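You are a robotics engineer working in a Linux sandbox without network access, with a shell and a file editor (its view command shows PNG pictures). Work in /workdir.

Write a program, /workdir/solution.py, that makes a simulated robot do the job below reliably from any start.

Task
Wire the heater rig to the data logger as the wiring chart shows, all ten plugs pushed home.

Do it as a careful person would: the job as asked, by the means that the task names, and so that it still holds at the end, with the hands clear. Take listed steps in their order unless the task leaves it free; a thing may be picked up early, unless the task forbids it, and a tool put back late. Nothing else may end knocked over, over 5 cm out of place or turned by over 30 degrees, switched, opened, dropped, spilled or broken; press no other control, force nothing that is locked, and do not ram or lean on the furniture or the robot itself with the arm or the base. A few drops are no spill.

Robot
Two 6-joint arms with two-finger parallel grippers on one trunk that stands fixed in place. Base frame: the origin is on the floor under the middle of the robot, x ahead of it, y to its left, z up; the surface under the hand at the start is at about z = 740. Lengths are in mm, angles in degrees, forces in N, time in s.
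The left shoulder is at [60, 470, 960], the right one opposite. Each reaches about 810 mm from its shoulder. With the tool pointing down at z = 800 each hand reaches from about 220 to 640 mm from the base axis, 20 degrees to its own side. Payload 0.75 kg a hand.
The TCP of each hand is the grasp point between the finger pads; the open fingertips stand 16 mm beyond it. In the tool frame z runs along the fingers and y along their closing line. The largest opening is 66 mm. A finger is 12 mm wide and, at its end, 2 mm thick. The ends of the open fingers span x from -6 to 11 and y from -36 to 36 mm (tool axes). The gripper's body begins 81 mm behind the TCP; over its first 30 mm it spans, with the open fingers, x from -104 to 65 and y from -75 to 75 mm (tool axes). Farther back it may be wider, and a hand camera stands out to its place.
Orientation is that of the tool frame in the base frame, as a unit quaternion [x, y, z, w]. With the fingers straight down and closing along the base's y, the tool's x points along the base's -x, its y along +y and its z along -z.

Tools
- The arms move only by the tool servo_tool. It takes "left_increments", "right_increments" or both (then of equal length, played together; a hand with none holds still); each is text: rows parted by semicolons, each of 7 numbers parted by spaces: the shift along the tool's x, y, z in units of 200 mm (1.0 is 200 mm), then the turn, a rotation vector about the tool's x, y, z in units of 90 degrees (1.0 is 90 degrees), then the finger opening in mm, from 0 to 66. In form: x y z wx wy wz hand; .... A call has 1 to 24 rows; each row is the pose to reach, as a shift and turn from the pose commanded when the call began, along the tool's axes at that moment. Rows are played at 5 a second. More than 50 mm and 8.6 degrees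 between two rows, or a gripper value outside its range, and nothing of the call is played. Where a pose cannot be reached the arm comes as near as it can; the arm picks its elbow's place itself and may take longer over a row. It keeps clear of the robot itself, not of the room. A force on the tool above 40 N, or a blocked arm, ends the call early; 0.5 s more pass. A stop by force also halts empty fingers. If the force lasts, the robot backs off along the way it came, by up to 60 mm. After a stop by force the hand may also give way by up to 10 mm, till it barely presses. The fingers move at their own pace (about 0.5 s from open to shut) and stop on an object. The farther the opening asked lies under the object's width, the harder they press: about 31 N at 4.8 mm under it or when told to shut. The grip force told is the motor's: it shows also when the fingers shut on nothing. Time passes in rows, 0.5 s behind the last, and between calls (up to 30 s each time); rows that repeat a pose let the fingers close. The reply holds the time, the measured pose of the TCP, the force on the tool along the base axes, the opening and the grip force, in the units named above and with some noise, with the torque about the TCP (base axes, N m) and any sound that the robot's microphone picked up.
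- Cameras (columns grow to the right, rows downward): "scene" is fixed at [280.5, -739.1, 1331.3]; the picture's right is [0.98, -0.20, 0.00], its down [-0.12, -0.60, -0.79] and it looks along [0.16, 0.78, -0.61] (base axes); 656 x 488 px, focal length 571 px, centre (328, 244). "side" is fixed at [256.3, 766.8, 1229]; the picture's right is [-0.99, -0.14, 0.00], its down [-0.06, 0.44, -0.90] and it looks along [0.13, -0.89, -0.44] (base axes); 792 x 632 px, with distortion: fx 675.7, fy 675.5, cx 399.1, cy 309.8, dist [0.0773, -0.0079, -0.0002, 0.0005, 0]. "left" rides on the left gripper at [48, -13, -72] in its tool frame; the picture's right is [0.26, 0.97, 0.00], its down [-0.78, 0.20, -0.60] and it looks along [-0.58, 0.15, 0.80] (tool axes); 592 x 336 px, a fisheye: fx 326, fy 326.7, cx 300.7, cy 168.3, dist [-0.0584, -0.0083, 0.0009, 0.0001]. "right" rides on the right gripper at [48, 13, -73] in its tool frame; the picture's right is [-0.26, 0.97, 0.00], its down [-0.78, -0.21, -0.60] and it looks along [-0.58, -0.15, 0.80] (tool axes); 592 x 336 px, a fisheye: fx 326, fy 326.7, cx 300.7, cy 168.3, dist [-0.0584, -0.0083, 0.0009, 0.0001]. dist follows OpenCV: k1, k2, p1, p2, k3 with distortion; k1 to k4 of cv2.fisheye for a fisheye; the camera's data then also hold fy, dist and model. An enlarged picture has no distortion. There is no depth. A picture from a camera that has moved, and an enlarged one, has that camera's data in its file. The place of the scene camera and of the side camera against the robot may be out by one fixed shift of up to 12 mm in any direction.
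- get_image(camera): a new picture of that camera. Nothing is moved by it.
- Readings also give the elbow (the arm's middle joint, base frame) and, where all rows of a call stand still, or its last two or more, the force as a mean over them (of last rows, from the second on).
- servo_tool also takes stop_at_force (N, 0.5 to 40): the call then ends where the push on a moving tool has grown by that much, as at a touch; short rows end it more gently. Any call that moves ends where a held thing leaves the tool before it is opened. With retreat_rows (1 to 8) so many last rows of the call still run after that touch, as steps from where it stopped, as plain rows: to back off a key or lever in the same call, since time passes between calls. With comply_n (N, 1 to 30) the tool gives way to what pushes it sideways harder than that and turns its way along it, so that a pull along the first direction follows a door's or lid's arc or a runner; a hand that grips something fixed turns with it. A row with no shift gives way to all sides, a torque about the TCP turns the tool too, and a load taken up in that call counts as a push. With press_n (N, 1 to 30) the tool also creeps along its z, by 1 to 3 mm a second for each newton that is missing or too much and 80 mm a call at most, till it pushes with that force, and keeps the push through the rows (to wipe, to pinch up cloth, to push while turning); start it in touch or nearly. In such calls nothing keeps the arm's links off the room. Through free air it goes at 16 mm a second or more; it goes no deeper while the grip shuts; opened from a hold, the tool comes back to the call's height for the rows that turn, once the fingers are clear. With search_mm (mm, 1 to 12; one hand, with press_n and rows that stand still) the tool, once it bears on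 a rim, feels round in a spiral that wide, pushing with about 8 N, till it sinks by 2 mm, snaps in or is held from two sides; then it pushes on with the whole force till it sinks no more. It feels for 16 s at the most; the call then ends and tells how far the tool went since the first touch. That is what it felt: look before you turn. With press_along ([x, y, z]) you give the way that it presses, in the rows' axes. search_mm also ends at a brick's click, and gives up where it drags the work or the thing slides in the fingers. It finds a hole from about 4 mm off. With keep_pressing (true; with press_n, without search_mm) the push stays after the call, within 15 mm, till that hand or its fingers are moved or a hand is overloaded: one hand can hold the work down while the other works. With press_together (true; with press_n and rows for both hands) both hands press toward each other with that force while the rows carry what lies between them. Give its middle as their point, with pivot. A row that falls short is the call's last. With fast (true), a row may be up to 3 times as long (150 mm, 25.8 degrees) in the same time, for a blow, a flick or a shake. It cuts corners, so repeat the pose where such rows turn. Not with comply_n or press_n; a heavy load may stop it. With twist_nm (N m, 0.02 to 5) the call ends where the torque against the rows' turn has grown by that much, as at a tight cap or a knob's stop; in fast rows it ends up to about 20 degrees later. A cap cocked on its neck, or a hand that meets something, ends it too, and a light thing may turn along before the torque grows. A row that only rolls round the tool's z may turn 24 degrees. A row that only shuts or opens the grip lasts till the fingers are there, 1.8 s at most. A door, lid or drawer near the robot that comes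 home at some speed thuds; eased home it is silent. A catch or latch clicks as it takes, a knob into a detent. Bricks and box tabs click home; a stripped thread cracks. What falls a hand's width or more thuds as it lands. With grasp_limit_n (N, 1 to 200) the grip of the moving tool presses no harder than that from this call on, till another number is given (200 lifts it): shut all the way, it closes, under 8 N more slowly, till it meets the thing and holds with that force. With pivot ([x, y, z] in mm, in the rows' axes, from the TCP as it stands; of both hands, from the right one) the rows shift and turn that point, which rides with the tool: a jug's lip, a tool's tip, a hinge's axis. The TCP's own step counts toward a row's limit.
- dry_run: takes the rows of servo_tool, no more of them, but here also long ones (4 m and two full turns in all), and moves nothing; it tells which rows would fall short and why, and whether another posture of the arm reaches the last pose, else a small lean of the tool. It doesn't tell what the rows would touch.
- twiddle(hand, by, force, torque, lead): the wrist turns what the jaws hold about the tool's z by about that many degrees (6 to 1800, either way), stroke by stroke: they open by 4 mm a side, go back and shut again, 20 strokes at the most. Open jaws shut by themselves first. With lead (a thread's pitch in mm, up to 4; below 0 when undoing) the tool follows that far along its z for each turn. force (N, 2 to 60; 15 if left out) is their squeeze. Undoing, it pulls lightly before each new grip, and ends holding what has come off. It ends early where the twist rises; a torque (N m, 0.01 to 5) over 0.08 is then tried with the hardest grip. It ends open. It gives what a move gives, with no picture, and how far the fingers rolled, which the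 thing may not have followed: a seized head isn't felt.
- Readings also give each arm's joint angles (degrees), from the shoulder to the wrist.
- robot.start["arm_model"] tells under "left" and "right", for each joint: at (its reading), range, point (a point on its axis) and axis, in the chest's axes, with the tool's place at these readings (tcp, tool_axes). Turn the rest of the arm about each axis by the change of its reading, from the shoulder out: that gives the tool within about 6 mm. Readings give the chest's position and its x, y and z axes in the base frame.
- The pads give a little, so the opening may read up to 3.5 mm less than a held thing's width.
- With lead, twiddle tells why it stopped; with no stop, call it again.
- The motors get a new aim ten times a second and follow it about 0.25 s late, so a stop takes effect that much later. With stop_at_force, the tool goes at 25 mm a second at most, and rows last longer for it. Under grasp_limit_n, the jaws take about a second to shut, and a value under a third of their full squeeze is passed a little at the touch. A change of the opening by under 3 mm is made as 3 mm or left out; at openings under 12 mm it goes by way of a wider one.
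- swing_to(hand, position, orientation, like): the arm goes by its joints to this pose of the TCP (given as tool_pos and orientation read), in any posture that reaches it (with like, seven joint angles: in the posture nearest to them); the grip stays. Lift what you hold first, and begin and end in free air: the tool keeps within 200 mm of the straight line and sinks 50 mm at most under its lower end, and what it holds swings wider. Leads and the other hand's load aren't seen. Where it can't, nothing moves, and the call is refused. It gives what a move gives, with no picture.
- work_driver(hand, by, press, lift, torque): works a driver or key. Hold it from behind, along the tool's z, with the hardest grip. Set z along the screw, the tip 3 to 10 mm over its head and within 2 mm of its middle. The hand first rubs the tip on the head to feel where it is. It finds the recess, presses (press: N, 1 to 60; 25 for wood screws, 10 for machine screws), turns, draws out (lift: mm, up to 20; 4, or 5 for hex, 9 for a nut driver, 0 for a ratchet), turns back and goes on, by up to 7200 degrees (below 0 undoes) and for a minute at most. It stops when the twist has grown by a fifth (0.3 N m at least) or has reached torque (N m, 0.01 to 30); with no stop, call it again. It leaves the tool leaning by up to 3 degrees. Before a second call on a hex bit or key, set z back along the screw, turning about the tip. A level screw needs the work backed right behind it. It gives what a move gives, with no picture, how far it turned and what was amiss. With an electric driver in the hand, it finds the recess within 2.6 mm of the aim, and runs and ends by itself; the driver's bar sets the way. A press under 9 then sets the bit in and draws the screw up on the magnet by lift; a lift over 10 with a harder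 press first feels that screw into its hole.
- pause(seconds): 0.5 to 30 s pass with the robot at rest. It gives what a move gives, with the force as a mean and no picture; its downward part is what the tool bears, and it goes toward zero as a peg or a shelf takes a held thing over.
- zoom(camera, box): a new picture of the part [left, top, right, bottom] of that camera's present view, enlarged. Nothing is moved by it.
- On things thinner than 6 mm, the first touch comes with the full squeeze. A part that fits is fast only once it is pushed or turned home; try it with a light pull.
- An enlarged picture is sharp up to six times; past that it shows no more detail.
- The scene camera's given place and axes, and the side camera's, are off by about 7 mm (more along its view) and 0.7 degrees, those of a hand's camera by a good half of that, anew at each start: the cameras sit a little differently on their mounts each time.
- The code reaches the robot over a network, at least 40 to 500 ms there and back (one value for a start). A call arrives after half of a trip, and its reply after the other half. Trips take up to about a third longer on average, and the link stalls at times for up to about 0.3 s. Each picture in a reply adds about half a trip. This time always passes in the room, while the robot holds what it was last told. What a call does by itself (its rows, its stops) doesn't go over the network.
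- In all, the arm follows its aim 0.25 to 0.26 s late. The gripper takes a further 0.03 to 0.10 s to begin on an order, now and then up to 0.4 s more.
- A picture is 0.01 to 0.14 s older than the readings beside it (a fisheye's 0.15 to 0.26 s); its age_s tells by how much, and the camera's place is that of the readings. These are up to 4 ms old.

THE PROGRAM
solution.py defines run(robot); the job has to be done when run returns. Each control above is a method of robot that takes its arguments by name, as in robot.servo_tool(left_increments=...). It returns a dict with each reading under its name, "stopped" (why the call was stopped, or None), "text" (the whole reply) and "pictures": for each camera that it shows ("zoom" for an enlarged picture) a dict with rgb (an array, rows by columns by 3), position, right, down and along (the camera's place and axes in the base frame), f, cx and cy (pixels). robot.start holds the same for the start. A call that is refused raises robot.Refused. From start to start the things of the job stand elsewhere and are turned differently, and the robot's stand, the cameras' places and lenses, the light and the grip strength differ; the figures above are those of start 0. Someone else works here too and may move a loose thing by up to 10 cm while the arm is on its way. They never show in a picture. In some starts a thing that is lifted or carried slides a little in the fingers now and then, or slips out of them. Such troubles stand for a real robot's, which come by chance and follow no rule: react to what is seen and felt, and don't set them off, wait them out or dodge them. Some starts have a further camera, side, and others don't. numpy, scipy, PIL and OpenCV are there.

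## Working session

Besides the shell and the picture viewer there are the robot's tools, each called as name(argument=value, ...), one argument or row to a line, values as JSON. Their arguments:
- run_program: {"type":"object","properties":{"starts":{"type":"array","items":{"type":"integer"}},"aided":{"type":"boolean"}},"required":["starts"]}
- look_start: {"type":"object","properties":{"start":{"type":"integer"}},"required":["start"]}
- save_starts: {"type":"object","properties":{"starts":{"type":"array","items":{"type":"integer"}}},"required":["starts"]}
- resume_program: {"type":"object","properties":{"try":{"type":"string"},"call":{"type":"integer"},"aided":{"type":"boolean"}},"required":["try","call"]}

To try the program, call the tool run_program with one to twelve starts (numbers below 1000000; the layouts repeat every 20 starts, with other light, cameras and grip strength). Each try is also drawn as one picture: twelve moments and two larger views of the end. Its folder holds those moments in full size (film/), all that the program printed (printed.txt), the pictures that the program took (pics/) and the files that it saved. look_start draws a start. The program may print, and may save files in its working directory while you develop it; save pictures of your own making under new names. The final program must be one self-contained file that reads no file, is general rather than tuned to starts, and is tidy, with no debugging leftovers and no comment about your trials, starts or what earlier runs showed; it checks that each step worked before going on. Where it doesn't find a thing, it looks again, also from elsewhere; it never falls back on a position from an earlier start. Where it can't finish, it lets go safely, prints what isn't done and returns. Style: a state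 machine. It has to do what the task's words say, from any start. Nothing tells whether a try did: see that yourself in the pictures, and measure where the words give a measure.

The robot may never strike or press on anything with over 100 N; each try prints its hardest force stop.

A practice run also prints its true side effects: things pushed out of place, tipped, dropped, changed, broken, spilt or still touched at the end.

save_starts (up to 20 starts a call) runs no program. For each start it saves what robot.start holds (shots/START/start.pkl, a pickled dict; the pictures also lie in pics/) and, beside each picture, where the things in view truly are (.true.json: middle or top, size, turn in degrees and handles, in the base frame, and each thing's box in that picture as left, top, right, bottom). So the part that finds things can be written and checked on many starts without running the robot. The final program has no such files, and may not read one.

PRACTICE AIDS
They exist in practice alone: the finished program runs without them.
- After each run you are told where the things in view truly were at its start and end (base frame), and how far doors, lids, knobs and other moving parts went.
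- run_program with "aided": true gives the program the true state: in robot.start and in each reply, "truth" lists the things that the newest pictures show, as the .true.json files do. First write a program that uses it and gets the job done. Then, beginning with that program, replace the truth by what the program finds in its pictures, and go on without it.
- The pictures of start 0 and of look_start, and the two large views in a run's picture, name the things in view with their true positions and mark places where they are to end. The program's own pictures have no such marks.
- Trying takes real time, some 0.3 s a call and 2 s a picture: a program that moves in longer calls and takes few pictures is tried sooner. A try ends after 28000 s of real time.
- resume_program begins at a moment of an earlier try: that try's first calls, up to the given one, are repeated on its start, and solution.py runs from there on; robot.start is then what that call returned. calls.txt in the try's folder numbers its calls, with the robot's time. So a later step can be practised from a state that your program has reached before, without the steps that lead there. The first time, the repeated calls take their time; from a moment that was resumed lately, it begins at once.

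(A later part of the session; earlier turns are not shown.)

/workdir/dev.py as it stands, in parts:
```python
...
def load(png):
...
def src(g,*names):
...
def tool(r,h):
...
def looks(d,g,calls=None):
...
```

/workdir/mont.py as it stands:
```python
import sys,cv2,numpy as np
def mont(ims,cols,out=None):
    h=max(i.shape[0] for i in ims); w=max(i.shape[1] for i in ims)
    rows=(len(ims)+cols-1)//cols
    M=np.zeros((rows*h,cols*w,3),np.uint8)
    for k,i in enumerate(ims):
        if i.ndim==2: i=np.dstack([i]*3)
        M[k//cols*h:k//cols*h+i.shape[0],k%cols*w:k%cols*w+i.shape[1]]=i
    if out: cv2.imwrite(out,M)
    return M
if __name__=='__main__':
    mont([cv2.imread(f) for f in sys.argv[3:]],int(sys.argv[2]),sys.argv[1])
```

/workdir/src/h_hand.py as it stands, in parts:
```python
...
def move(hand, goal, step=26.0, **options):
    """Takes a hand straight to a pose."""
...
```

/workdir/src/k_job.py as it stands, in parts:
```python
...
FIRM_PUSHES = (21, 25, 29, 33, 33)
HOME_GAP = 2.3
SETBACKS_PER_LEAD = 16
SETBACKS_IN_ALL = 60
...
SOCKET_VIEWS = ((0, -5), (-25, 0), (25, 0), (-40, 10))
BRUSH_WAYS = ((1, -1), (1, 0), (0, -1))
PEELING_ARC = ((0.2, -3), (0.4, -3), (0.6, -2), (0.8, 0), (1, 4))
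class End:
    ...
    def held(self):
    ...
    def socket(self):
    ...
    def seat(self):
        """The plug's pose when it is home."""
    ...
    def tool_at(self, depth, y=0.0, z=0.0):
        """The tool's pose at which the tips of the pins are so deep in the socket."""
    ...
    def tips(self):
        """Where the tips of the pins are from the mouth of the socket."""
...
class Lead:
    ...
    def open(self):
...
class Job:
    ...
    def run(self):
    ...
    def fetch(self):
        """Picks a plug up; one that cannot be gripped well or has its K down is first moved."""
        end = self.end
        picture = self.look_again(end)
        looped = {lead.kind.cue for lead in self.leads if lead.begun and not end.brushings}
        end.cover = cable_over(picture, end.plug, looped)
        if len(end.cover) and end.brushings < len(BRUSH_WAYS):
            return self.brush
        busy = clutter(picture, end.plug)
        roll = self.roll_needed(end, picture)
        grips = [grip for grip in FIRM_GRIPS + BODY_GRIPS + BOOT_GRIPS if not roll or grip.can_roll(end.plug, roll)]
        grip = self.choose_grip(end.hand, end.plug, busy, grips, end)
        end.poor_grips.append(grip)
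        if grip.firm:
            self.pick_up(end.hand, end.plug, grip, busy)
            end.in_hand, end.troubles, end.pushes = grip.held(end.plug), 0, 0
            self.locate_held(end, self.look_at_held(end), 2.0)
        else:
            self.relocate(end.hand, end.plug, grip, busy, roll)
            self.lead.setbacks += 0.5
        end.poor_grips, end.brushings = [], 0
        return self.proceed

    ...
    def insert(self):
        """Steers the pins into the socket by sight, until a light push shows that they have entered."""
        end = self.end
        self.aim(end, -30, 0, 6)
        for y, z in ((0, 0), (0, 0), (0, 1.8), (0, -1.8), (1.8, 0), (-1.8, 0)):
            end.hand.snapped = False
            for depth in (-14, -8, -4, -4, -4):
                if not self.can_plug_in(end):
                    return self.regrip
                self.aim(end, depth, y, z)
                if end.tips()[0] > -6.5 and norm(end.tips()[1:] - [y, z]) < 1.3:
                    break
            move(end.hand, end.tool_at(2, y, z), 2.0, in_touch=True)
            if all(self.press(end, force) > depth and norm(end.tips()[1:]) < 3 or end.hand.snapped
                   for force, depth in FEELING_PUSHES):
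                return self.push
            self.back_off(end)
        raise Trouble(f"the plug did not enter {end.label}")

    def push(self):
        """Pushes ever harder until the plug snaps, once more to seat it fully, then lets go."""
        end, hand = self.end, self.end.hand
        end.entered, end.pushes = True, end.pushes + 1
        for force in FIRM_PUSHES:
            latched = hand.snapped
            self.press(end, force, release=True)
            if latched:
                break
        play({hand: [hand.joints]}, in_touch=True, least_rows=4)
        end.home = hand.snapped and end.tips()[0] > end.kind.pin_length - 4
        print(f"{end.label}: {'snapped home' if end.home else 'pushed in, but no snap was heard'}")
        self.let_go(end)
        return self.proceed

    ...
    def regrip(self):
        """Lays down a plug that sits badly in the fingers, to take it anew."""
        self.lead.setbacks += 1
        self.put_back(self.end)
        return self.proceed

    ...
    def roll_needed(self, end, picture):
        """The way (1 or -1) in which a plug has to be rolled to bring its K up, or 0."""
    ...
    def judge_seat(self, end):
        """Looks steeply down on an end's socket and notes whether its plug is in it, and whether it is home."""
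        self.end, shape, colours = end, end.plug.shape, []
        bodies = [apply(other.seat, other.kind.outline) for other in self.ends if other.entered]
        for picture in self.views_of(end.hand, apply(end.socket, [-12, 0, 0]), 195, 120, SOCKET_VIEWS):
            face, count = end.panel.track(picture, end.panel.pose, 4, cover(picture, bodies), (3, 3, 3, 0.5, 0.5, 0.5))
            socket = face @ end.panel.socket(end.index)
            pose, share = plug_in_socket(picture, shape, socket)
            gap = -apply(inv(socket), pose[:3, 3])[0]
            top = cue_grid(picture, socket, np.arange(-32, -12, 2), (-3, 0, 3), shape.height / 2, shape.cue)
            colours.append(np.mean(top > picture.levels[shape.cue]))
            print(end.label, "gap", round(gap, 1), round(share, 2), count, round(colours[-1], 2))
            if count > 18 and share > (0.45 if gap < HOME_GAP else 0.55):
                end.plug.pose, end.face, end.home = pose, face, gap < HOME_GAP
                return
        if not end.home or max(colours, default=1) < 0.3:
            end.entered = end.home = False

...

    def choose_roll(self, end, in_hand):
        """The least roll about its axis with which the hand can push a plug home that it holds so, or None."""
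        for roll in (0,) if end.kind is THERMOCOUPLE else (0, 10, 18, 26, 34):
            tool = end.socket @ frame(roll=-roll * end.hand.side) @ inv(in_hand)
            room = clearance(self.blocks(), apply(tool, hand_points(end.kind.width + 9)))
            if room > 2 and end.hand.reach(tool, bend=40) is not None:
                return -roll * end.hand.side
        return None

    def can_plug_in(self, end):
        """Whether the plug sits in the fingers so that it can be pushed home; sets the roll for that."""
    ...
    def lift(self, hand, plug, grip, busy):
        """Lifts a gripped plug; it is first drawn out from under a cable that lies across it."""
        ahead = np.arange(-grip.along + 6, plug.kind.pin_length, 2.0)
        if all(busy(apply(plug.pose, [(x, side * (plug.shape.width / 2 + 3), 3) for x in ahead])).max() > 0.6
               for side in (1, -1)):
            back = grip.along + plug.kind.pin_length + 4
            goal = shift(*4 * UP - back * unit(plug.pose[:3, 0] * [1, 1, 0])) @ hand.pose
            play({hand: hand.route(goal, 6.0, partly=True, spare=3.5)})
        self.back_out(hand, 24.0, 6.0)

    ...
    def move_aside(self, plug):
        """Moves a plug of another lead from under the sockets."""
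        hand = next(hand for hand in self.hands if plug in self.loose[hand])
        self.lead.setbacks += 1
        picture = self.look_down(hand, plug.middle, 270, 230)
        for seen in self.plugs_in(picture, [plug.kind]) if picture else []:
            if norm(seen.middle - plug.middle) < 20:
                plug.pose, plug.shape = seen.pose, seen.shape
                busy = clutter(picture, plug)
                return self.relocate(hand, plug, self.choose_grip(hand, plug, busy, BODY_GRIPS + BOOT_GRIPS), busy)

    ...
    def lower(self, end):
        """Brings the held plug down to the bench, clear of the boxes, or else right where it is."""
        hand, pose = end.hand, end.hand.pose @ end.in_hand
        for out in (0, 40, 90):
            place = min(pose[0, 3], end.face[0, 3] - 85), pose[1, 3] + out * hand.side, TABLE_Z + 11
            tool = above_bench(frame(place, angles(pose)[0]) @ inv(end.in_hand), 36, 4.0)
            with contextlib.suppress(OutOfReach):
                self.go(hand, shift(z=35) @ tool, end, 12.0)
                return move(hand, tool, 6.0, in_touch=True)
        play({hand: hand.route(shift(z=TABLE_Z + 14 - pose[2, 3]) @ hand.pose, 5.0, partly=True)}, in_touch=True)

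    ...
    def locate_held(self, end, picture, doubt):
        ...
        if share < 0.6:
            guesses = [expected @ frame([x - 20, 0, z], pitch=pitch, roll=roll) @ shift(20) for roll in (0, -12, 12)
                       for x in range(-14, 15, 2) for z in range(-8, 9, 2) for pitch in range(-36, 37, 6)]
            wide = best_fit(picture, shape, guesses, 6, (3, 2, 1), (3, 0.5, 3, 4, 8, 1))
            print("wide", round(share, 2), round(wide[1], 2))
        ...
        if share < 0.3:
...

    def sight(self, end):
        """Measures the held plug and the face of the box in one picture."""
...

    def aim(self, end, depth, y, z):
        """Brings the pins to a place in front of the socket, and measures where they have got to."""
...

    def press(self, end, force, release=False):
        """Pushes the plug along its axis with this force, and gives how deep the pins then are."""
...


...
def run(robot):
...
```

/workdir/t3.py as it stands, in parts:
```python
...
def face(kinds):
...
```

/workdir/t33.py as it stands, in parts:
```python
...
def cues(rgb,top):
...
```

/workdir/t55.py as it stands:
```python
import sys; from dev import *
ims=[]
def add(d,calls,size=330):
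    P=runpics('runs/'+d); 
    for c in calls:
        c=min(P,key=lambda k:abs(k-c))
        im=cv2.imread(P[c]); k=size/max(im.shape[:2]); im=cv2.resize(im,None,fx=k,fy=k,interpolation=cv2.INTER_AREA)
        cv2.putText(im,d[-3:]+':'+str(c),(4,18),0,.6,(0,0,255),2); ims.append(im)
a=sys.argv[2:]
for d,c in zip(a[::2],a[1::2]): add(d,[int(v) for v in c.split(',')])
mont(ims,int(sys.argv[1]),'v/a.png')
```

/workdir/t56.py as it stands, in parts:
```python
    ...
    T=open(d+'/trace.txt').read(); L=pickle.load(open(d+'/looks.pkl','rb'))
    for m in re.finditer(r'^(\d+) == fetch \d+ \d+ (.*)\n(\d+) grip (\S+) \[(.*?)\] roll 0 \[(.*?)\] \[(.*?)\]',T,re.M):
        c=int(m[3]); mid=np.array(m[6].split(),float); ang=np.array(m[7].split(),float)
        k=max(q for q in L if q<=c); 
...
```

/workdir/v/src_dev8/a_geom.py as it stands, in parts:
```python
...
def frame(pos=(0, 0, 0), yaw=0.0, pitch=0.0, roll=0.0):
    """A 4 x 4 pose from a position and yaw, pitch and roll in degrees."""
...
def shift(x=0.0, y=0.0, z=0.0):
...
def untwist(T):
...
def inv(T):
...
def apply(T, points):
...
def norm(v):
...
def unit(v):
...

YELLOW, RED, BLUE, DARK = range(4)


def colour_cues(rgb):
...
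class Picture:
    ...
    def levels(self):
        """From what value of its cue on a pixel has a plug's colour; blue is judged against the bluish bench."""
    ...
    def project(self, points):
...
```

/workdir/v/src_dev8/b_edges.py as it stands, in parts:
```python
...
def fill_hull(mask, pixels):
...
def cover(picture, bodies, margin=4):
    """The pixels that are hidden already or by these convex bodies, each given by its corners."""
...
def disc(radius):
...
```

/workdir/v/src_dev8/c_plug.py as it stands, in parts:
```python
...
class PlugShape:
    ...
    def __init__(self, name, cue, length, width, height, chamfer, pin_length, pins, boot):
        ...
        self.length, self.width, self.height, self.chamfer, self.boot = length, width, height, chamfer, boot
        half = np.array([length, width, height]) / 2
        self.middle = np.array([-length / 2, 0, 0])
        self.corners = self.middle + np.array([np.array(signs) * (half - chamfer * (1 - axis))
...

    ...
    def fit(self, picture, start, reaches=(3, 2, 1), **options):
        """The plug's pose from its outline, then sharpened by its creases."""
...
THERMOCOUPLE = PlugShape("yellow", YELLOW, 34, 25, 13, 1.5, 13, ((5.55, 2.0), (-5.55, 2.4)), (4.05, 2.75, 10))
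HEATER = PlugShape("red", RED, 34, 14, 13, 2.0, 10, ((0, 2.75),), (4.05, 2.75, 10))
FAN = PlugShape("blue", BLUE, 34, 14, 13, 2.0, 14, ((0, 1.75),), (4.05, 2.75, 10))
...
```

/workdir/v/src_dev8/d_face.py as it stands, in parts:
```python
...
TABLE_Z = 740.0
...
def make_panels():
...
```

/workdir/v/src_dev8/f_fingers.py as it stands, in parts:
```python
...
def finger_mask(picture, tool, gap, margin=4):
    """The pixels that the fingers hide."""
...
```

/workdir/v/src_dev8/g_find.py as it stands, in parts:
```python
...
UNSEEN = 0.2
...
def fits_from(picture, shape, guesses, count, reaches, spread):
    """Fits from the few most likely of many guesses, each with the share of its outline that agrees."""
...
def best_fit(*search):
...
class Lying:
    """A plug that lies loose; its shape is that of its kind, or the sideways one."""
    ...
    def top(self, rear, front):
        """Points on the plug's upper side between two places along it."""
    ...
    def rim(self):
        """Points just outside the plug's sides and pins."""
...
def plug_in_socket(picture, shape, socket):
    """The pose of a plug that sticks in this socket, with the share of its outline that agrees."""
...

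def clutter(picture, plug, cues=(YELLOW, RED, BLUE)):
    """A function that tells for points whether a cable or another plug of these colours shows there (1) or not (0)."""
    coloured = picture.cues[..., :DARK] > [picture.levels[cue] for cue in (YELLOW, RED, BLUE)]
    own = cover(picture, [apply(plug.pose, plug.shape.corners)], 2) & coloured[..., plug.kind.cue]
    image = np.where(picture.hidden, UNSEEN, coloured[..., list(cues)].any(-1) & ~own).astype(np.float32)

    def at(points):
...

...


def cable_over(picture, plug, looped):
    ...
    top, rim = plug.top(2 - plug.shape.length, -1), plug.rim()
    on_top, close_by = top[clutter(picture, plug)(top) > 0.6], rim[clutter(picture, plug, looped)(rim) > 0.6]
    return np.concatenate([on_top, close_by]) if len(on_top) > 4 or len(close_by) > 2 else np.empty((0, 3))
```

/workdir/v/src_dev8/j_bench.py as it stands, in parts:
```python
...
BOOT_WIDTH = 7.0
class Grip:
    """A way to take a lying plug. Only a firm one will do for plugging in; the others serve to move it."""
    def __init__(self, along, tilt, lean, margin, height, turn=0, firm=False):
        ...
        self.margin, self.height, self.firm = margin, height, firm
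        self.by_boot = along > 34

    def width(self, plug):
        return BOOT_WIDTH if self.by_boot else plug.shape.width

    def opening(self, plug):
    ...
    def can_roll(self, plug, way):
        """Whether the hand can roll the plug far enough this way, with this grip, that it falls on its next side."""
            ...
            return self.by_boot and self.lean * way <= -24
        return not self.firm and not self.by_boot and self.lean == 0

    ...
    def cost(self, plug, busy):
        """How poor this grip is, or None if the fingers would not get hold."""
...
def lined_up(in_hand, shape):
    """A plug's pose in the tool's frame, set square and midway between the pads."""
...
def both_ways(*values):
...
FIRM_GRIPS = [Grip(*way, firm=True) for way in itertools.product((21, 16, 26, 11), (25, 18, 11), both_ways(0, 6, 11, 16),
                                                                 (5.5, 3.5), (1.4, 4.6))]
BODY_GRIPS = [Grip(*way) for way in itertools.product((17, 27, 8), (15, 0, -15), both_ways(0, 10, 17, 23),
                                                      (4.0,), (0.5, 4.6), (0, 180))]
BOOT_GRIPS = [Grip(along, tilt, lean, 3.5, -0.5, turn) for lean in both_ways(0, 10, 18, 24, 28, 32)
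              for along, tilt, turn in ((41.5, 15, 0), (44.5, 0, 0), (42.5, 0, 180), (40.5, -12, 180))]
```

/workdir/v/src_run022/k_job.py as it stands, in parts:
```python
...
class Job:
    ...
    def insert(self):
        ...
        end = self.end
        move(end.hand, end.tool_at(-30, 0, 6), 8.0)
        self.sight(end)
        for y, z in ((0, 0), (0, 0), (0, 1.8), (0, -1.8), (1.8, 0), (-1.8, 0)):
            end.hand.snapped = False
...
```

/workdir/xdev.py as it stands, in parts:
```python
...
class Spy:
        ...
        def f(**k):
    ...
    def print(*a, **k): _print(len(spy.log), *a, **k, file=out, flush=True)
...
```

View /workdir/v/a.png

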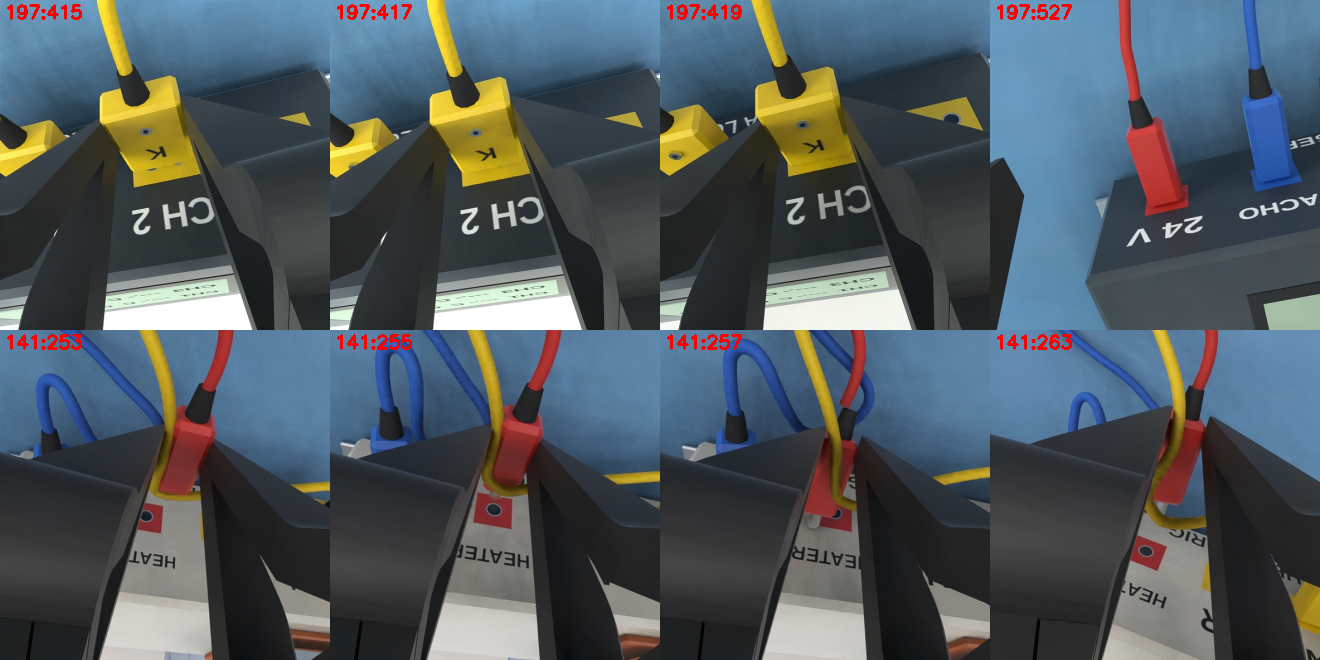

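```bash
cd /workdir; cat > t59.py <<'E'
import dev,sys,pickle,re,glob
from dev import *
src(globals())
KIND={'24 V':HEATER,'HEATER':HEATER,'FAN':FAN,'TACHO':FAN}
rows=[]
for d in sorted(sum((glob.glob('runs/'+a+'_*') for a in sys.argv[1:]),[])):
    T=open(d+'/trace.txt').read(); L=pickle.load(open(d+'/looks.pkl','rb'))
    for m in re.finditer(r'^(\d+) down',T,re.M):
        k=min((q for q in L if q>int(m[1])),default=None)
        if k is None or k>int(m[1])+4: continue
        e=next(e for e in L[k]['ends'] if e[0]==L[k]['end'])
        if e[2] is None: continue
        p=looks(d,globals(),[k])[k]; kind=KIND.get(e[0],THERMOCOUPLE); tool=L[k]['tool']
        fits=[(*sh.fit(p,tool@e[2],(3,1.5,1),hidden=p.hidden,prior=tool@lined_up(e[2],sh),spread=(2,.5,2,4,5,1)),sh) for sh in ((kind,) if kind is THERMOCOUPLE else (kind,kind.sideways))]
        pose,share,sh=max(fits,key=lambda f:f[1])
        body=np.zeros(p.hidden.shape,np.uint8); fill_hull(body,p.project(apply(pose,sh.corners)))
        foreign=np.any([p.cues[...,c]>p.levels[c] for c in (YELLOW,RED,BLUE) if c!=kind.cue],0)
        scale=p.focal[0]/norm(pose[:3,3]-p.eye)
        a=(foreign&(cv2.erode(body,disc(2))>0)).sum()/scale**2
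        fm=finger_mask(p,tool,L[k]['gap'],0)
        b=(foreign&(cv2.erode(body|fm,disc(2))>0)&(cv2.dilate(body,disc(int(4*scale)))>0)).sum()/scale**2
        rows.append((round(b,1),round(a,1),d[5:],k,e[0],round(share,2),round(scale,1),L[k]['gap']))
rows.sort(reverse=True); print(len(rows))
for r in rows[:24]: print(*r)
pickle.dump(rows,open('v/rows59.pkl','wb'))
E
export OMP_NUM_THREADS=1 OPENBLAS_NUM_THREADS=1; time python t59.py 020 022 023
```

```text
375
175.8 175.8 020_start84 238 CH 3 0.76 4.4 23.8
124.2 114.4 023_start109 218 CH 3 0.96 4.5 24.4
106.5 86.7 023_start141 237 HEATER 0.86 4.3 13.7
78.8 78.5 022_start116 141 CH 3 0.89 4.5 24.7
72.0 58.0 020_start81 163 CH 2 0.86 4.4 24.4
54.6 54.1 022_start100 214 CH 3 0.25 4.2 24.0
43.7 6.9 020_start94 164 HEATER 0.98 4.5 12.8
41.1 40.0 022_start101 156 CH 3 0.82 4.1 24.1
34.2 34.2 020_start85 223 CH 3 0.78 4.5 23.8
23.6 0.0 023_start104 154 HEATER 0.95 4.5 13.0
23.2 0.0 020_start102 277 TACHO 0.99 4.6 13.0
21.5 0.0 022_start108 55 TACHO 0.94 4.2 13.0
18.0 16.8 023_start120 225 CH 3 0.8 4.6 24.1
14.7 0.0 023_start120 361 CH 3 0.49 4.4 23.8
14.2 9.7 023_start140 224 CH 3 0.92 4.3 24.4
13.7 13.3 022_start103 159 HEATER 0.9 4.7 13.0
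13.1 0.2 022_start108 134 HEATER 0.93 4.6 13.0
12.8 0.0 022_start119 149 CH 2 0.88 4.4 23.8
12.4 2.3 020_start84 158 HEATER 0.91 4.2 12.8
11.9 10.2 022_start111 146 24 V 0.94 4.5 12.8
11.8 0.0 023_start114 96 TACHO 0.94 4.5 12.8
10.3 0.0 020_start87 215 CH 3 0.95 4.5 24.0
8.8 0.0 020_start89 56 TACHO 0.89 4.4 12.9
8.7 0.1 022_start157 201 HEATER 0.95 4.6 12.8
real	0m27.141s
user	0m26.355s
sys	0m0.275s
```

```bash
cd /workdir; python - <<'E'
import pickle,subprocess
r=sorted(pickle.load(open('v/rows59.pkl','rb')),key=lambda r:-r[1])[:20]
for x in r: print(x[1],x[2],x[3],end=' | ')
sel=[x for x in r if x[2] not in('023_start109','023_start141','022_start116','020_start81','022_start101','023_start120','023_start140')][:10]
subprocess.run(['python','t55.py','5']+[v for x in sel for v in (x[2],str(x[3]))])
E
```

```text
175.8 020_start84 238 | 114.4 023_start109 218 | 86.7 023_start141 237 | 78.5 022_start116 141 | 58.0 020_start81 163 | 54.1 022_start100 214 | 40.0 022_start101 156 | 34.2 020_start85 223 | 16.8 023_start120 225 | 13.3 022_start103 159 | 10.2 022_start111 146 | 9.7 023_start140 224 | 6.9 020_start94 164 | 6.4 023_start177 135 | 6.3 022_start137 242 | 5.3 023_start105 256 | 4.0 020_start87 136 | 3.4 022_start112 123 | 3.3 023_start104 245 | 3.1 022_start110 220 | 
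```

View /workdir/v/a.png

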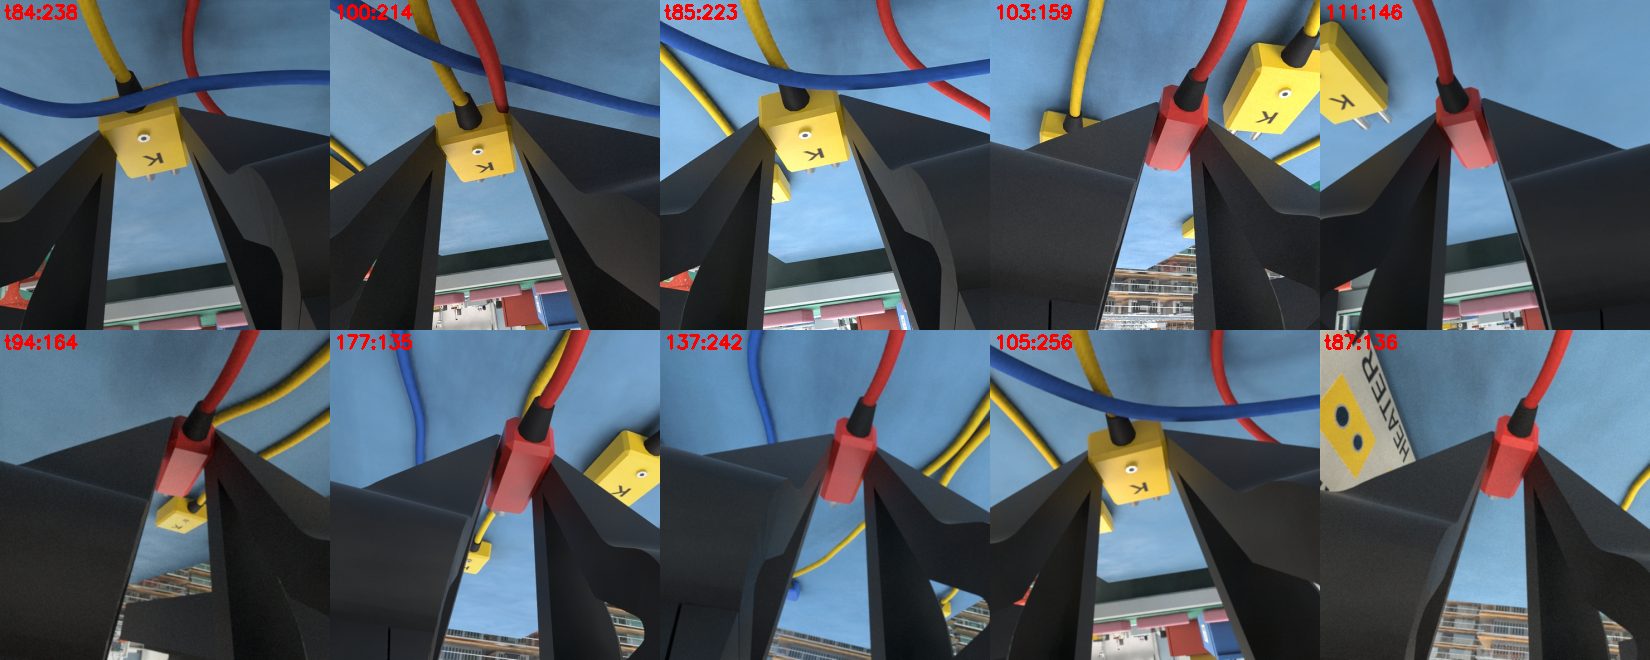

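```bash
cd /workdir; python - <<'E'
s=open('t59.py').read()
a=s.index("        body=np.zeros"); b=s.index("        rows.append")
s=s[:a]+'''        held=Lying(kind,sh,pose); busy=clutter(p,held); scale=0
        a=int((busy(held.top(-32,-1))>.6).sum()); b=int((busy(held.top(-29,-1))>.6).sum())
'''+s[b:]
open('t60.py','w').write(s.replace('rows[:24]','rows[:12]'))
E
export OMP_NUM_THREADS=1 OPENBLAS_NUM_THREADS=1; python t60.py 020 022 023
```

```text
375
21 21 020_start81 163 CH 2 0.86 0 24.4
13 13 022_start101 156 CH 3 0.82 0 24.1
4 6 023_start109 218 CH 3 0.96 0 24.4
3 3 020_start84 158 HEATER 0.91 0 12.8
2 2 023_start104 154 HEATER 0.95 0 13.0
1 1 023_start109 56 TACHO 0.89 0 13.2
1 1 022_start157 201 HEATER 0.95 0 12.8
1 1 022_start108 55 TACHO 0.94 0 13.0
1 1 022_start103 81 TACHO 0.9 0 12.7
1 1 022_start101 270 HEATER 0.89 0 12.9
1 1 020_start102 277 TACHO 0.99 0 13.0
0 2 022_start116 141 CH 3 0.89 0 24.7
```

```bash
cd /workdir; python - <<'E'
def sub(path, old, new, n=1):
    s=open(path).read(); assert s.count(old)==n,(path,old,s.count(old)); open(path,'w').write(s.replace(old,new))
G='src/g_find.py'; J='src/j_bench.py'; K='src/k_job.py'; C='src/c_plug.py'
sub(G,'''def clutter(picture, plug, cues=(YELLOW, RED, BLUE)):
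    """A function that tells for points whether a cable or another plug of these colours shows there (1) or not (0)."""
    coloured = picture.cues[..., :DARK] > [picture.levels[cue] for cue in (YELLOW, RED, BLUE)]
    own = cover(picture, [apply(plug.pose, plug.shape.corners)], 2) & coloured[..., plug.kind.cue]
    image = np.where(picture.hidden, UNSEEN, coloured[..., list(cues)].any(-1) & ~own).astype(np.float32)
''','''def clutter(picture, plug, weights=(1, 1, 1)):
    """A function that gives for points the weight of the colour of any cable or other plug there, or 0."""
    coloured = picture.cues[..., :DARK] > [picture.levels[cue] for cue in COLOURS]
    own = cover(picture, [apply(plug.pose, plug.shape.corners)], 2) & coloured[..., plug.kind.cue]
    image = np.where(picture.hidden, UNSEEN, (coloured * weights).max(-1) * ~own).astype(np.float32)
''')
sub(G,'''    on_top, close_by = top[clutter(picture, plug)(top) > 0.6], rim[clutter(picture, plug, looped)(rim) > 0.6]
''','''    on_top = top[clutter(picture, plug)(top) > 0.6]
    close_by = rim[clutter(picture, plug, [cue in looped for cue in COLOURS])(rim) > 0.6]
''')
sub('src/a_geom.py','YELLOW, RED, BLUE, DARK = range(4)\n','YELLOW, RED, BLUE, DARK = range(4)\nCOLOURS = (YELLOW, RED, BLUE)\n')
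sub(C,'''        half = np.array([length, width, height]) / 2
''','''        self.pin_span = sum(abs(y) + radius for y, radius in (pins[0], pins[-1]))
        half = np.array([length, width, height]) / 2
''')
sub(J,'''        self.by_boot = along > 34

    def width(self, plug):
        return BOOT_WIDTH if self.by_boot else plug.shape.width
''','''        self.by_boot, self.by_pins = along > 34, along < 0

    def width(self, plug):
        return BOOT_WIDTH if self.by_boot else plug.shape.pin_span if self.by_pins else plug.shape.width
''')
sub(J,'return not self.firm and not self.by_boot and self.lean == 0','return not (self.firm or self.by_boot or self.by_pins or self.lean)')
s=open(J).read().rstrip('\n')
s+='''
PIN_GRIPS = [Grip(-9, tilt, lean, 3.0, 4.0, turn) for lean in both_ways(0, 10)
             for tilt, turn in ((0, 0), (-10, 0), (10, 180), (20, 180))]
'''
open(J,'w').write(s)
sub(K,'''        busy = clutter(picture, end.plug)
        roll = self.roll_needed(end, picture)
        grips = [grip for grip in FIRM_GRIPS + BODY_GRIPS + BOOT_GRIPS if not roll or grip.can_roll(end.plug, roll)]
''','''        busy = clutter(picture, end.plug, self.snag_weights(end.plug))
        roll = self.roll_needed(end, picture)
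        grips = [grip for grip in FIRM_GRIPS + LOOSE_GRIPS if not roll or grip.can_roll(end.plug, roll)]
''')
sub(K,'BODY_GRIPS + BOOT_GRIPS), busy)','LOOSE_GRIPS), busy)')
open(J,'a').write('LOOSE_GRIPS = BODY_GRIPS + BOOT_GRIPS + PIN_GRIPS\n')
sub(K,'''    def choose_roll(self, end, in_hand):''','''    def snag_weights(self, plug):
        """How much a cable of each colour hinders a grip: most if it may hang from a socket nearby, off the bench."""
        hanging = {end.kind.cue for end in self.ends if end.entered and norm(end.seat[:3, 3] - plug.middle) < 180}
        return [HANGING_WEIGHT if cue in hanging else 1 for cue in COLOURS]

    def choose_roll(self, end, in_hand):''')
sub(K,'BRUSH_WAYS = (','HANGING_WEIGHT = 50\nBRUSH_WAYS = (')
sub(K,'''        ahead = np.arange(-grip.along + 6, plug.kind.pin_length, 2.0)
        if all(busy(apply(plug.pose, [(x, side * (plug.shape.width / 2 + 3), 3) for x in ahead])).max() > 0.6
               for side in (1, -1)):
''','''        ahead = np.arange(-grip.along + 6, plug.kind.pin_length, 2.0)
        flanks = [[(x, side * (plug.shape.width / 2 + 3), 3) for x in ahead] for side in (1, -1)]
        if len(ahead) and all(busy(apply(plug.pose, flank)).max() > 0.6 for flank in flanks):
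''')
E
cat > t61.py <<'E'
# what the new costs choose in the recorded looks before grips
import dev,sys,pickle,re,glob
from dev import *
src(globals())
KIND={'24 V':HEATER,'HEATER':HEATER,'FAN':FAN,'TACHO':FAN}
rig,logger=make_panels()
for d in sorted(sum((glob.glob('runs/'+a+'_*') for a in sys.argv[2:]),[])):
    T=open(d+'/trace.txt').read(); L=pickle.load(open(d+'/looks.pkl','rb'))
    for m in re.finditer(r'^(\d+) == fetch \d+ \d+ (.*)\n(\d+) grip (\S+) \[(.*?)\] roll 0 \[(.*?)\] \[(.*?)\]',T,re.M):
        c=int(m[3]); mid=np.array(m[6].split(),float); ang=np.array(m[7].split(),float)
        k=max(q for q in L if q<=c)
        if L[k]['end']!=m[2] or float(m[4])<.4: continue
        p=looks(d,globals(),[k])[k]; kind=KIND.get(m[2],THERMOCOUPLE)
        plug=Lying(kind,kind,frame(mid,*ang)@shift(17))
        D=[(norm((e[3]@rig.socket((rig if e[0] in rig.labels else logger).labels.index(e[0])))[:3,3]-mid),KIND.get(e[0],THERMOCOUPLE).cue) for e in L[k]['ends'] if e[1]]
        hang={cue for dist,cue in D if dist<180}
        if not hang: continue
        busy=clutter(p,plug,[float(sys.argv[1]) if cue in hang else 1 for cue in COLOURS]); o=[]
        for G in (FIRM_GRIPS,BODY_GRIPS,BOOT_GRIPS,PIN_GRIPS):
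            cs=[(x,g) for g in G if (x:=g.cost(plug,busy)) is not None]
            x,g=min(cs,key=lambda q:q[0]) if cs else (99,G[0]); o.append((x,g))
        if o[0][0]>float(m[4])+.3: print(d[-3:],c,m[2],hang,'was',m[4],'->','firm body boot pins'.split()[int(np.argmin([x for x,g in o]))],*[f'{x:.1f}' for x,g in o],(o[0][1].along,o[0][1].margin,o[0][1].height))
E
export OMP_NUM_THREADS=1 OPENBLAS_NUM_THREADS=1; python t61.py 50 020 022 023
```

```text
102 268 TACHO {0, 1} was 2.1 -> firm 8.9 13.5 17.6 38.6 (21, 3.5, 4.6)
106 253 CH 3 {0, 2} was 1.6 -> firm 5.9 10.3 8.8 10.2 (21, 5.5, 4.6)
t81 155 CH 2 {2} was 1.7 -> pins 7.4 11.5 10.1 4.8 (21, 5.5, 4.6)
t81 270 HEATER {0, 2} was 1.8 -> pins 4.3 5.6 5.7 4.1 (11, 3.5, 4.6)
t84 230 CH 3 {1, 2} was 1.7 -> pins 4.7 6.7 43.2 4.1 (11, 3.5, 4.6)
t87 207 CH 3 {1, 2} was 2.7 -> boot 14.1 15.8 5.4 20.0 (11, 5.5, 4.6)
t89 202 CH 3 {1, 2} was 1.5 -> firm 3.1 3.8 14.5 4.1 (11, 3.5, 4.6)
t94 237 CH 3 {1, 2} was 1.7 -> pins 7.6 11.5 7.3 4.2 (21, 5.5, 4.6)
t98 340 HEATER {0, 2} was 1.8 -> pins 7.9 11.8 18.3 4.1 (21, 5.5, 4.6)
100 206 CH 3 {1, 2} was 1.6 -> pins 6.9 10.2 46.8 4.2 (21, 5.5, 4.6)
101 147 CH 3 {2} was 1.7 -> pins 7.5 11.5 5.3 4.1 (21, 5.5, 4.6)
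101 262 HEATER {0, 2} was 1.8 -> pins 6.0 9.8 29.8 4.1 (26, 3.5, 4.6)
110 209 CH 3 {1, 2} was 1.9 -> pins 8.8 11.6 30.9 4.0 (26, 5.5, 4.6)
110 299 BASE {0} was 1.5 -> firm 3.6 6.6 10.9 4.1 (26, 3.5, 4.6)
111 211 CH 3 {1, 2} was 2.2 -> firm 7.5 11.0 43.2 18.6 (11, 5.5, 4.6)
111 227 CH 3 {1, 2} was 2.7 -> firm 6.6 9.5 38.8 19.9 (11, 3.5, 4.6)
116 130 CH 3 {2} was 2.6 -> firm 8.7 12.3 31.2 13.2 (21, 5.5, 4.6)
119 141 CH 2 {2} was 1.7 -> firm 4.1 5.5 25.9 4.1 (11, 3.5, 4.6)
104 235 CH 3 {1, 2} was 1.7 -> pins 7.5 9.5 43.7 4.1 (21, 5.5, 4.6)
107 221 CH 3 {1, 2} was 1.9 -> boot 8.4 11.2 5.3 8.6 (11, 5.5, 4.6)
109 210 CH 3 {1, 2} was 1.5 -> pins 7.0 10.0 33.6 4.2 (21, 5.5, 4.6)
114 242 CH 3 {1, 2} was 1.2 -> firm 5.0 8.5 21.0 15.3 (21, 5.5, 4.6)
120 216 CH 3 {1, 2} was 1.7 -> pins 7.6 8.8 43.6 4.1 (11, 5.5, 4.6)
120 265 CH 3 {1, 2} was 1.0 -> boot 5.3 8.7 4.7 13.1 (11, 5.5, 4.6)
120 349 CH 3 {1, 2} was 1.6 -> pins 4.8 7.2 7.2 4.7 (26, 5.5, 4.6)
121 154 CH 3 {2} was 1.7 -> pins 7.8 11.6 11.2 4.1 (21, 5.5, 4.6)
140 215 CH 3 {1, 2} was 1.6 -> pins 7.8 10.1 48.2 4.2 (16, 5.5, 4.6)
141 154 CH 3 {2} was 1.7 -> pins 7.6 11.7 14.1 5.9 (21, 5.5, 4.6)
141 225 HEATER {0, 2} was 2.2 -> firm 8.9 11.6 33.8 11.0 (11, 5.5, 4.6)
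```

```bash
cd /workdir; grep -E "^(3[6-9][0-9]|4[0-5][0-9]) " runs/023_start120/trace.txt | cut -c1-140 | sed 's/  */ /g'; python t55.py 5 023_start120 375,380,387,393,398,403,407,410,419,430
```

```text
361 wide 0.49 0.31
361 slid [-0.1 -0.3 2. 0.1 -2.8 -0.4]
361 == carry 1378 27 FIN
364 == insert 1413 27 CH 3
366 CH 3 [-31.3 3.1 8.7] 0.86 105 [-5.4 -4.4 1. ]
368 CH 3 [-12.3 0.1 -0. ] 0.95 80 [-4.7 -2.3 1.4]
370 CH 3 [-10.2 0.2 -0.9] 0.99 70 [-5.8 -2.3 1.7]
372 CH 3 [-3.8 0.9 0.4] 0.97 61 [-6.9 -4. 1.8]
375 CH 3 [ 5. -0. -0.3] 0.98 54 [-9.1 -1.3 -1.9]
377 CH 3 [ 7.9 0.1 -0.4] 1.0 43 [-19.2 -2.9 -1.8]
377 == push 1446 27 CH 3
379 CH 3 [ 9.6 -0. -0.4] 1.0 35 [-3.4 -1. 1.1]
381 CH 3 [10.2 -0.3 -0.4] 1.0 36 [-9.5 -4.7 2.4]
383 CH 3 [10.7 -0.1 -0.4] 1.0 35 [-6.4 -4.3 2.9]
385 CH 3 [10.8 0.1 -0.5] 1.0 36 [-6.1 -3.4 3.3]
386 ! stopped in row 7 (right hand): the arm was blocked; the commanded pose is now the measured one
387 CH 3 [10.7 0.1 -0.4] 1.0 36 [0.3 0.3 1.8]
388 CH 3: pushed in, but no snap was heard
392 == check 1484 28 CH 3
394 CH 3 gap 3.4 0.92 281 0.93
397 near 0.94 [ 1.3 0. -0.1 -0.1 -1.2 -0.3]
401 down 1.8 [ 0.6 0.3 -0.3] [-1.2 -0.1 -4.9]
403 CH 3 [10.4 -0. -0.5] 1.0 78 [-0.1 -0.2 0.2]
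403 == push 1504 28 CH 3
405 CH 3 [10.6 -0.1 -0.7] 1.0 76 [-9.2 -6.2 4.2]
407 CH 3 [11.1 -0. -0.7] 1.0 77 [-11.3 -6.1 8.3]
409 CH 3 [11.1 -0.1 -0.7] 1.0 75 [-8.6 -5.2 5.8]
411 CH 3 [11.1 -0.1 -0.7] 1.0 75 [-9.2 -4.5 7. ]
412 ! stopped in row 6 (right hand): the force on the tool passed its limit at 40 N (the readings are from after the stop); the commanded 
412 push: stopped in row 6 (right hand): the force on the tool passed its limit at 40 N (the readings are from after the stop); the commande
412 == recover 1538 28 CH 3
418 == check 1550 28 CH 3
420 CH 3 gap 3.5 0.96 279 0.93
423 near 0.95 [ 1.3 -0. -0. -0.3 -1.2 -0.1]
425 down -0.2 [ 0.5 -0.4 -0.2] [1.2 0.3 2.3]
427 CH 3 [10.3 -0.2 -0.6] 1.0 77 [2.5 0.3 5.2]
427 == pull_out 1565 29 CH 3
429 CH 3 [-11.2 5.1 -2.9] 0.96 107 [ 0.8 2.6 -3.9]
431 == regrip 1580 29 CH 3
437 == fetch 1599 29 CH 3
439 == brush 1603 29 CH 3
439 brush [ 451.7 -161.7 761.8] [0.7 0.7 0. ] -22 37 37 0 45
443 swept [-0.1 2. 2.6] [-6.9 -6.9 2.3]
444 == fetch 1613 30 CH 3
446 grip 0.7 [21, 25, 0, 0, 5.5, 4.6, True, False] roll 0 [ 428.1 -164.9 753.7] [11.9 2.7 -0.4]
449 near 0.93 [ 1.2 -1. -0. -0.7 -1.5 -0.7]
452 down -0.0 [ 0.2 -0.5 -0. ] [-2.4 -3.8 2.5]
456 == carry 1638 31 FIN
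458 == insert 1646 31 CH 3
```

View /workdir/v/a.png

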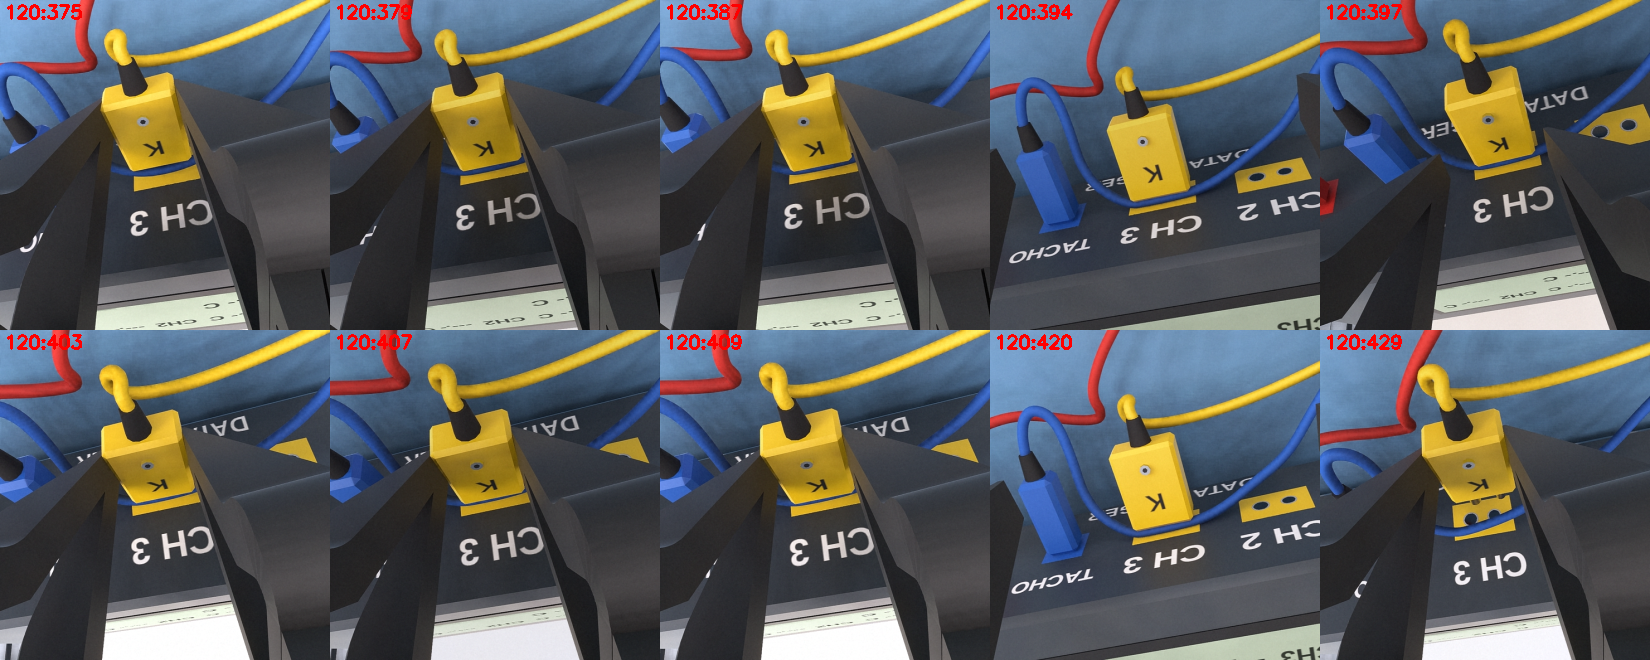

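```bash
cd /workdir; python - <<'E'
def sub(path, old, new, n=1):
    s=open(path).read(); assert s.count(old)==n,(path,old,s.count(old)); open(path,'w').write(s.replace(old,new))
K='src/k_job.py'
sub(K,'''        self.aim(end, -30, 0, 6)
''','''        move(end.hand, end.tool_at(-30, 0, 6), 8.0)
        self.sight(end)
''')
sub(K,'''                if not self.can_plug_in(end):
                    return self.regrip
                self.aim(end, depth, y, z)
''','''                held_back = abs(end.tips()[1]) > 7.5
                if held_back or not self.can_plug_in(end):
                    return self.regrip
                move(end.hand, end.tool_at(depth, y, z), 8.0 if depth < -10 else 4.0)
                self.sight(end)
''')
s=open(K).read(); a=s.index('    def aim('); b=s.index('    def press('); open(K,'w').write(s[:a]+s[b:])
sub(K,'latched = hand.snapped\n','latched = hand.snapped or end.tips()[0] > end.kind.pin_length\n')
sub(K,'''        """Lays down a plug that sits badly in the fingers, to take it anew."""''','''        """Lays down a plug that sits badly in the fingers or has a cable caught with it, to take it anew."""''')
sub(K,'HOME_GAP = 2.3\n','FLUSH_GAP = 1.1\nHOME_GAP = 2.3\n')
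sub(K,'''                end.plug.pose, end.face, end.home = pose, face, gap < HOME_GAP
''','''                end.plug.pose, end.face, end.home = pose, face, gap < (FLUSH_GAP if end.pushes < 2 else HOME_GAP)
''')
sub(K,'''        """Brings the held plug down to the bench, clear of the boxes, or else right where it is."""
        hand, pose = end.hand, end.hand.pose @ end.in_hand
        for out in (0, 40, 90):
            place = min(pose[0, 3], end.face[0, 3] - 85), pose[1, 3] + out * hand.side, TABLE_Z + 11
''','''        """Brings the held plug down to the bench, clear of the boxes and toward where it lay, or else right there."""
        hand, pose = end.hand, end.hand.pose @ end.in_hand
        back = (end.plug.pose - pose)[:2, 3]
        x, y = pose[:2, 3] + unit(back) * min(55, norm(back))
        for out in (0, 35, 70):
            place = min(x, end.face[0, 3] - 85), y + out * hand.side, TABLE_Z + 11
''')
sub(K,'''            guesses = [expected @ frame([x - 20, 0, z], pitch=pitch, roll=roll) @ shift(20) for roll in (0, -12, 12)
                       for x in range(-14, 15, 2) for z in range(-8, 9, 2) for pitch in range(-36, 37, 6)]
''','''            pitches = (0,) if end.entered else range(-36, 37, 6)
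            guesses = [expected @ frame([x - 20, 0, z], pitch=pitch, roll=roll) @ shift(20) for roll in (0, -12, 12)
                       for x in range(-14, 15, 2) for z in range(-8, 9, 2) for pitch in pitches]
''')
E
cat > t62.py <<'E'
import dev,sys,pickle,re,glob
from dev import *
src(globals())
d='runs/023_start197'; L=pickle.load(open(d+'/looks.pkl','rb')); k=419
p=looks(d,globals(),[k])[k]; e=next(e for e in L[k]['ends'] if e[0]=='CH 2'); tool=L[k]['tool']; shape=THERMOCOUPLE
expected=tool@lined_up(e[2],shape)
guesses = [expected @ frame([x - 20, 0, z], pitch=0, roll=roll) @ shift(20) for roll in (0, -12, 12) for x in range(-14, 15, 2) for z in range(-8, 9, 2)]
for pose,sh in fits_from(p, shape, guesses, 6, (3, 2, 1), (3, 0.5, 3, 4, 8, 1)): print(sh,untwist(inv(expected)@pose))
rig,lg=make_panels(); sock=e[3]@lg.socket(1)
pose,sh=plug_in_socket(p,shape,sock); print('socket',sh,untwist(inv(expected)@pose),untwist(inv(sock)@pose))
E
python t62.py
```

```text
0.544 [-3.55  0.25  3.38  0.08 -5.44  0.31]
0.552 [-3.64  0.17  3.48  0.16 -5.45  0.15]
0.47244094488188976 [-3.75  0.51  3.28 -1.29 -5.08  0.55]
0.6141732283464567 [-4.8   0.12  4.44  0.14 -8.    0.06]
0.5161290322580645 [-3.49 -0.08  3.22 -0.19 -3.83 -0.41]
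0.6141732283464567 [-4.81  0.15  4.44  0.16 -7.99  0.11]
socket 0.7615384615384615 [-3.38  0.02 -1.71  0.16  1.97 -0.05] [-2.38 -0.03  0.02  0.26  1.69 -0.07]
```

```bash
cd /workdir; python - <<'E'
def sub(path, old, new, n=1):
    s=open(path).read(); assert s.count(old)==n,(path,old,s.count(old)); open(path,'w').write(s.replace(old,new))
K='src/k_job.py'; G='src/g_find.py'
sub(K,'''            pitches = (0,) if end.entered else range(-36, 37, 6)
            guesses = [expected @ frame([x - 20, 0, z], pitch=pitch, roll=roll) @ shift(20) for roll in (0, -12, 12)
                       for x in range(-14, 15, 2) for z in range(-8, 9, 2) for pitch in pitches]
            wide = best_fit(picture, shape, guesses, 6, (3, 2, 1), (3, 0.5, 3, 4, 8, 1))
''','''            wide = plug_in_socket(picture, shape, end.socket) if end.entered else plug_in_fingers(picture, shape, expected)
''')
sub(G,'''def clutter(''','''def plug_in_fingers(picture, shape, expected):
    """The pose of a held plug that may have slid and tipped between the pads, with the share that agrees."""
    guesses = [expected @ frame([x - 20, 0, z], pitch=pitch, roll=roll) @ shift(20) for roll in (0, -12, 12)
               for x in range(-14, 15, 2) for z in range(-8, 9, 2) for pitch in range(-36, 37, 6)]
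    return best_fit(picture, shape, guesses, 6, (3, 2, 1), (3, 0.5, 3, 4, 8, 1))


def clutter(''')
E
cat src/*.py xdev.py > solution.py; python -c "import solution"
```

```text
(no output)
```

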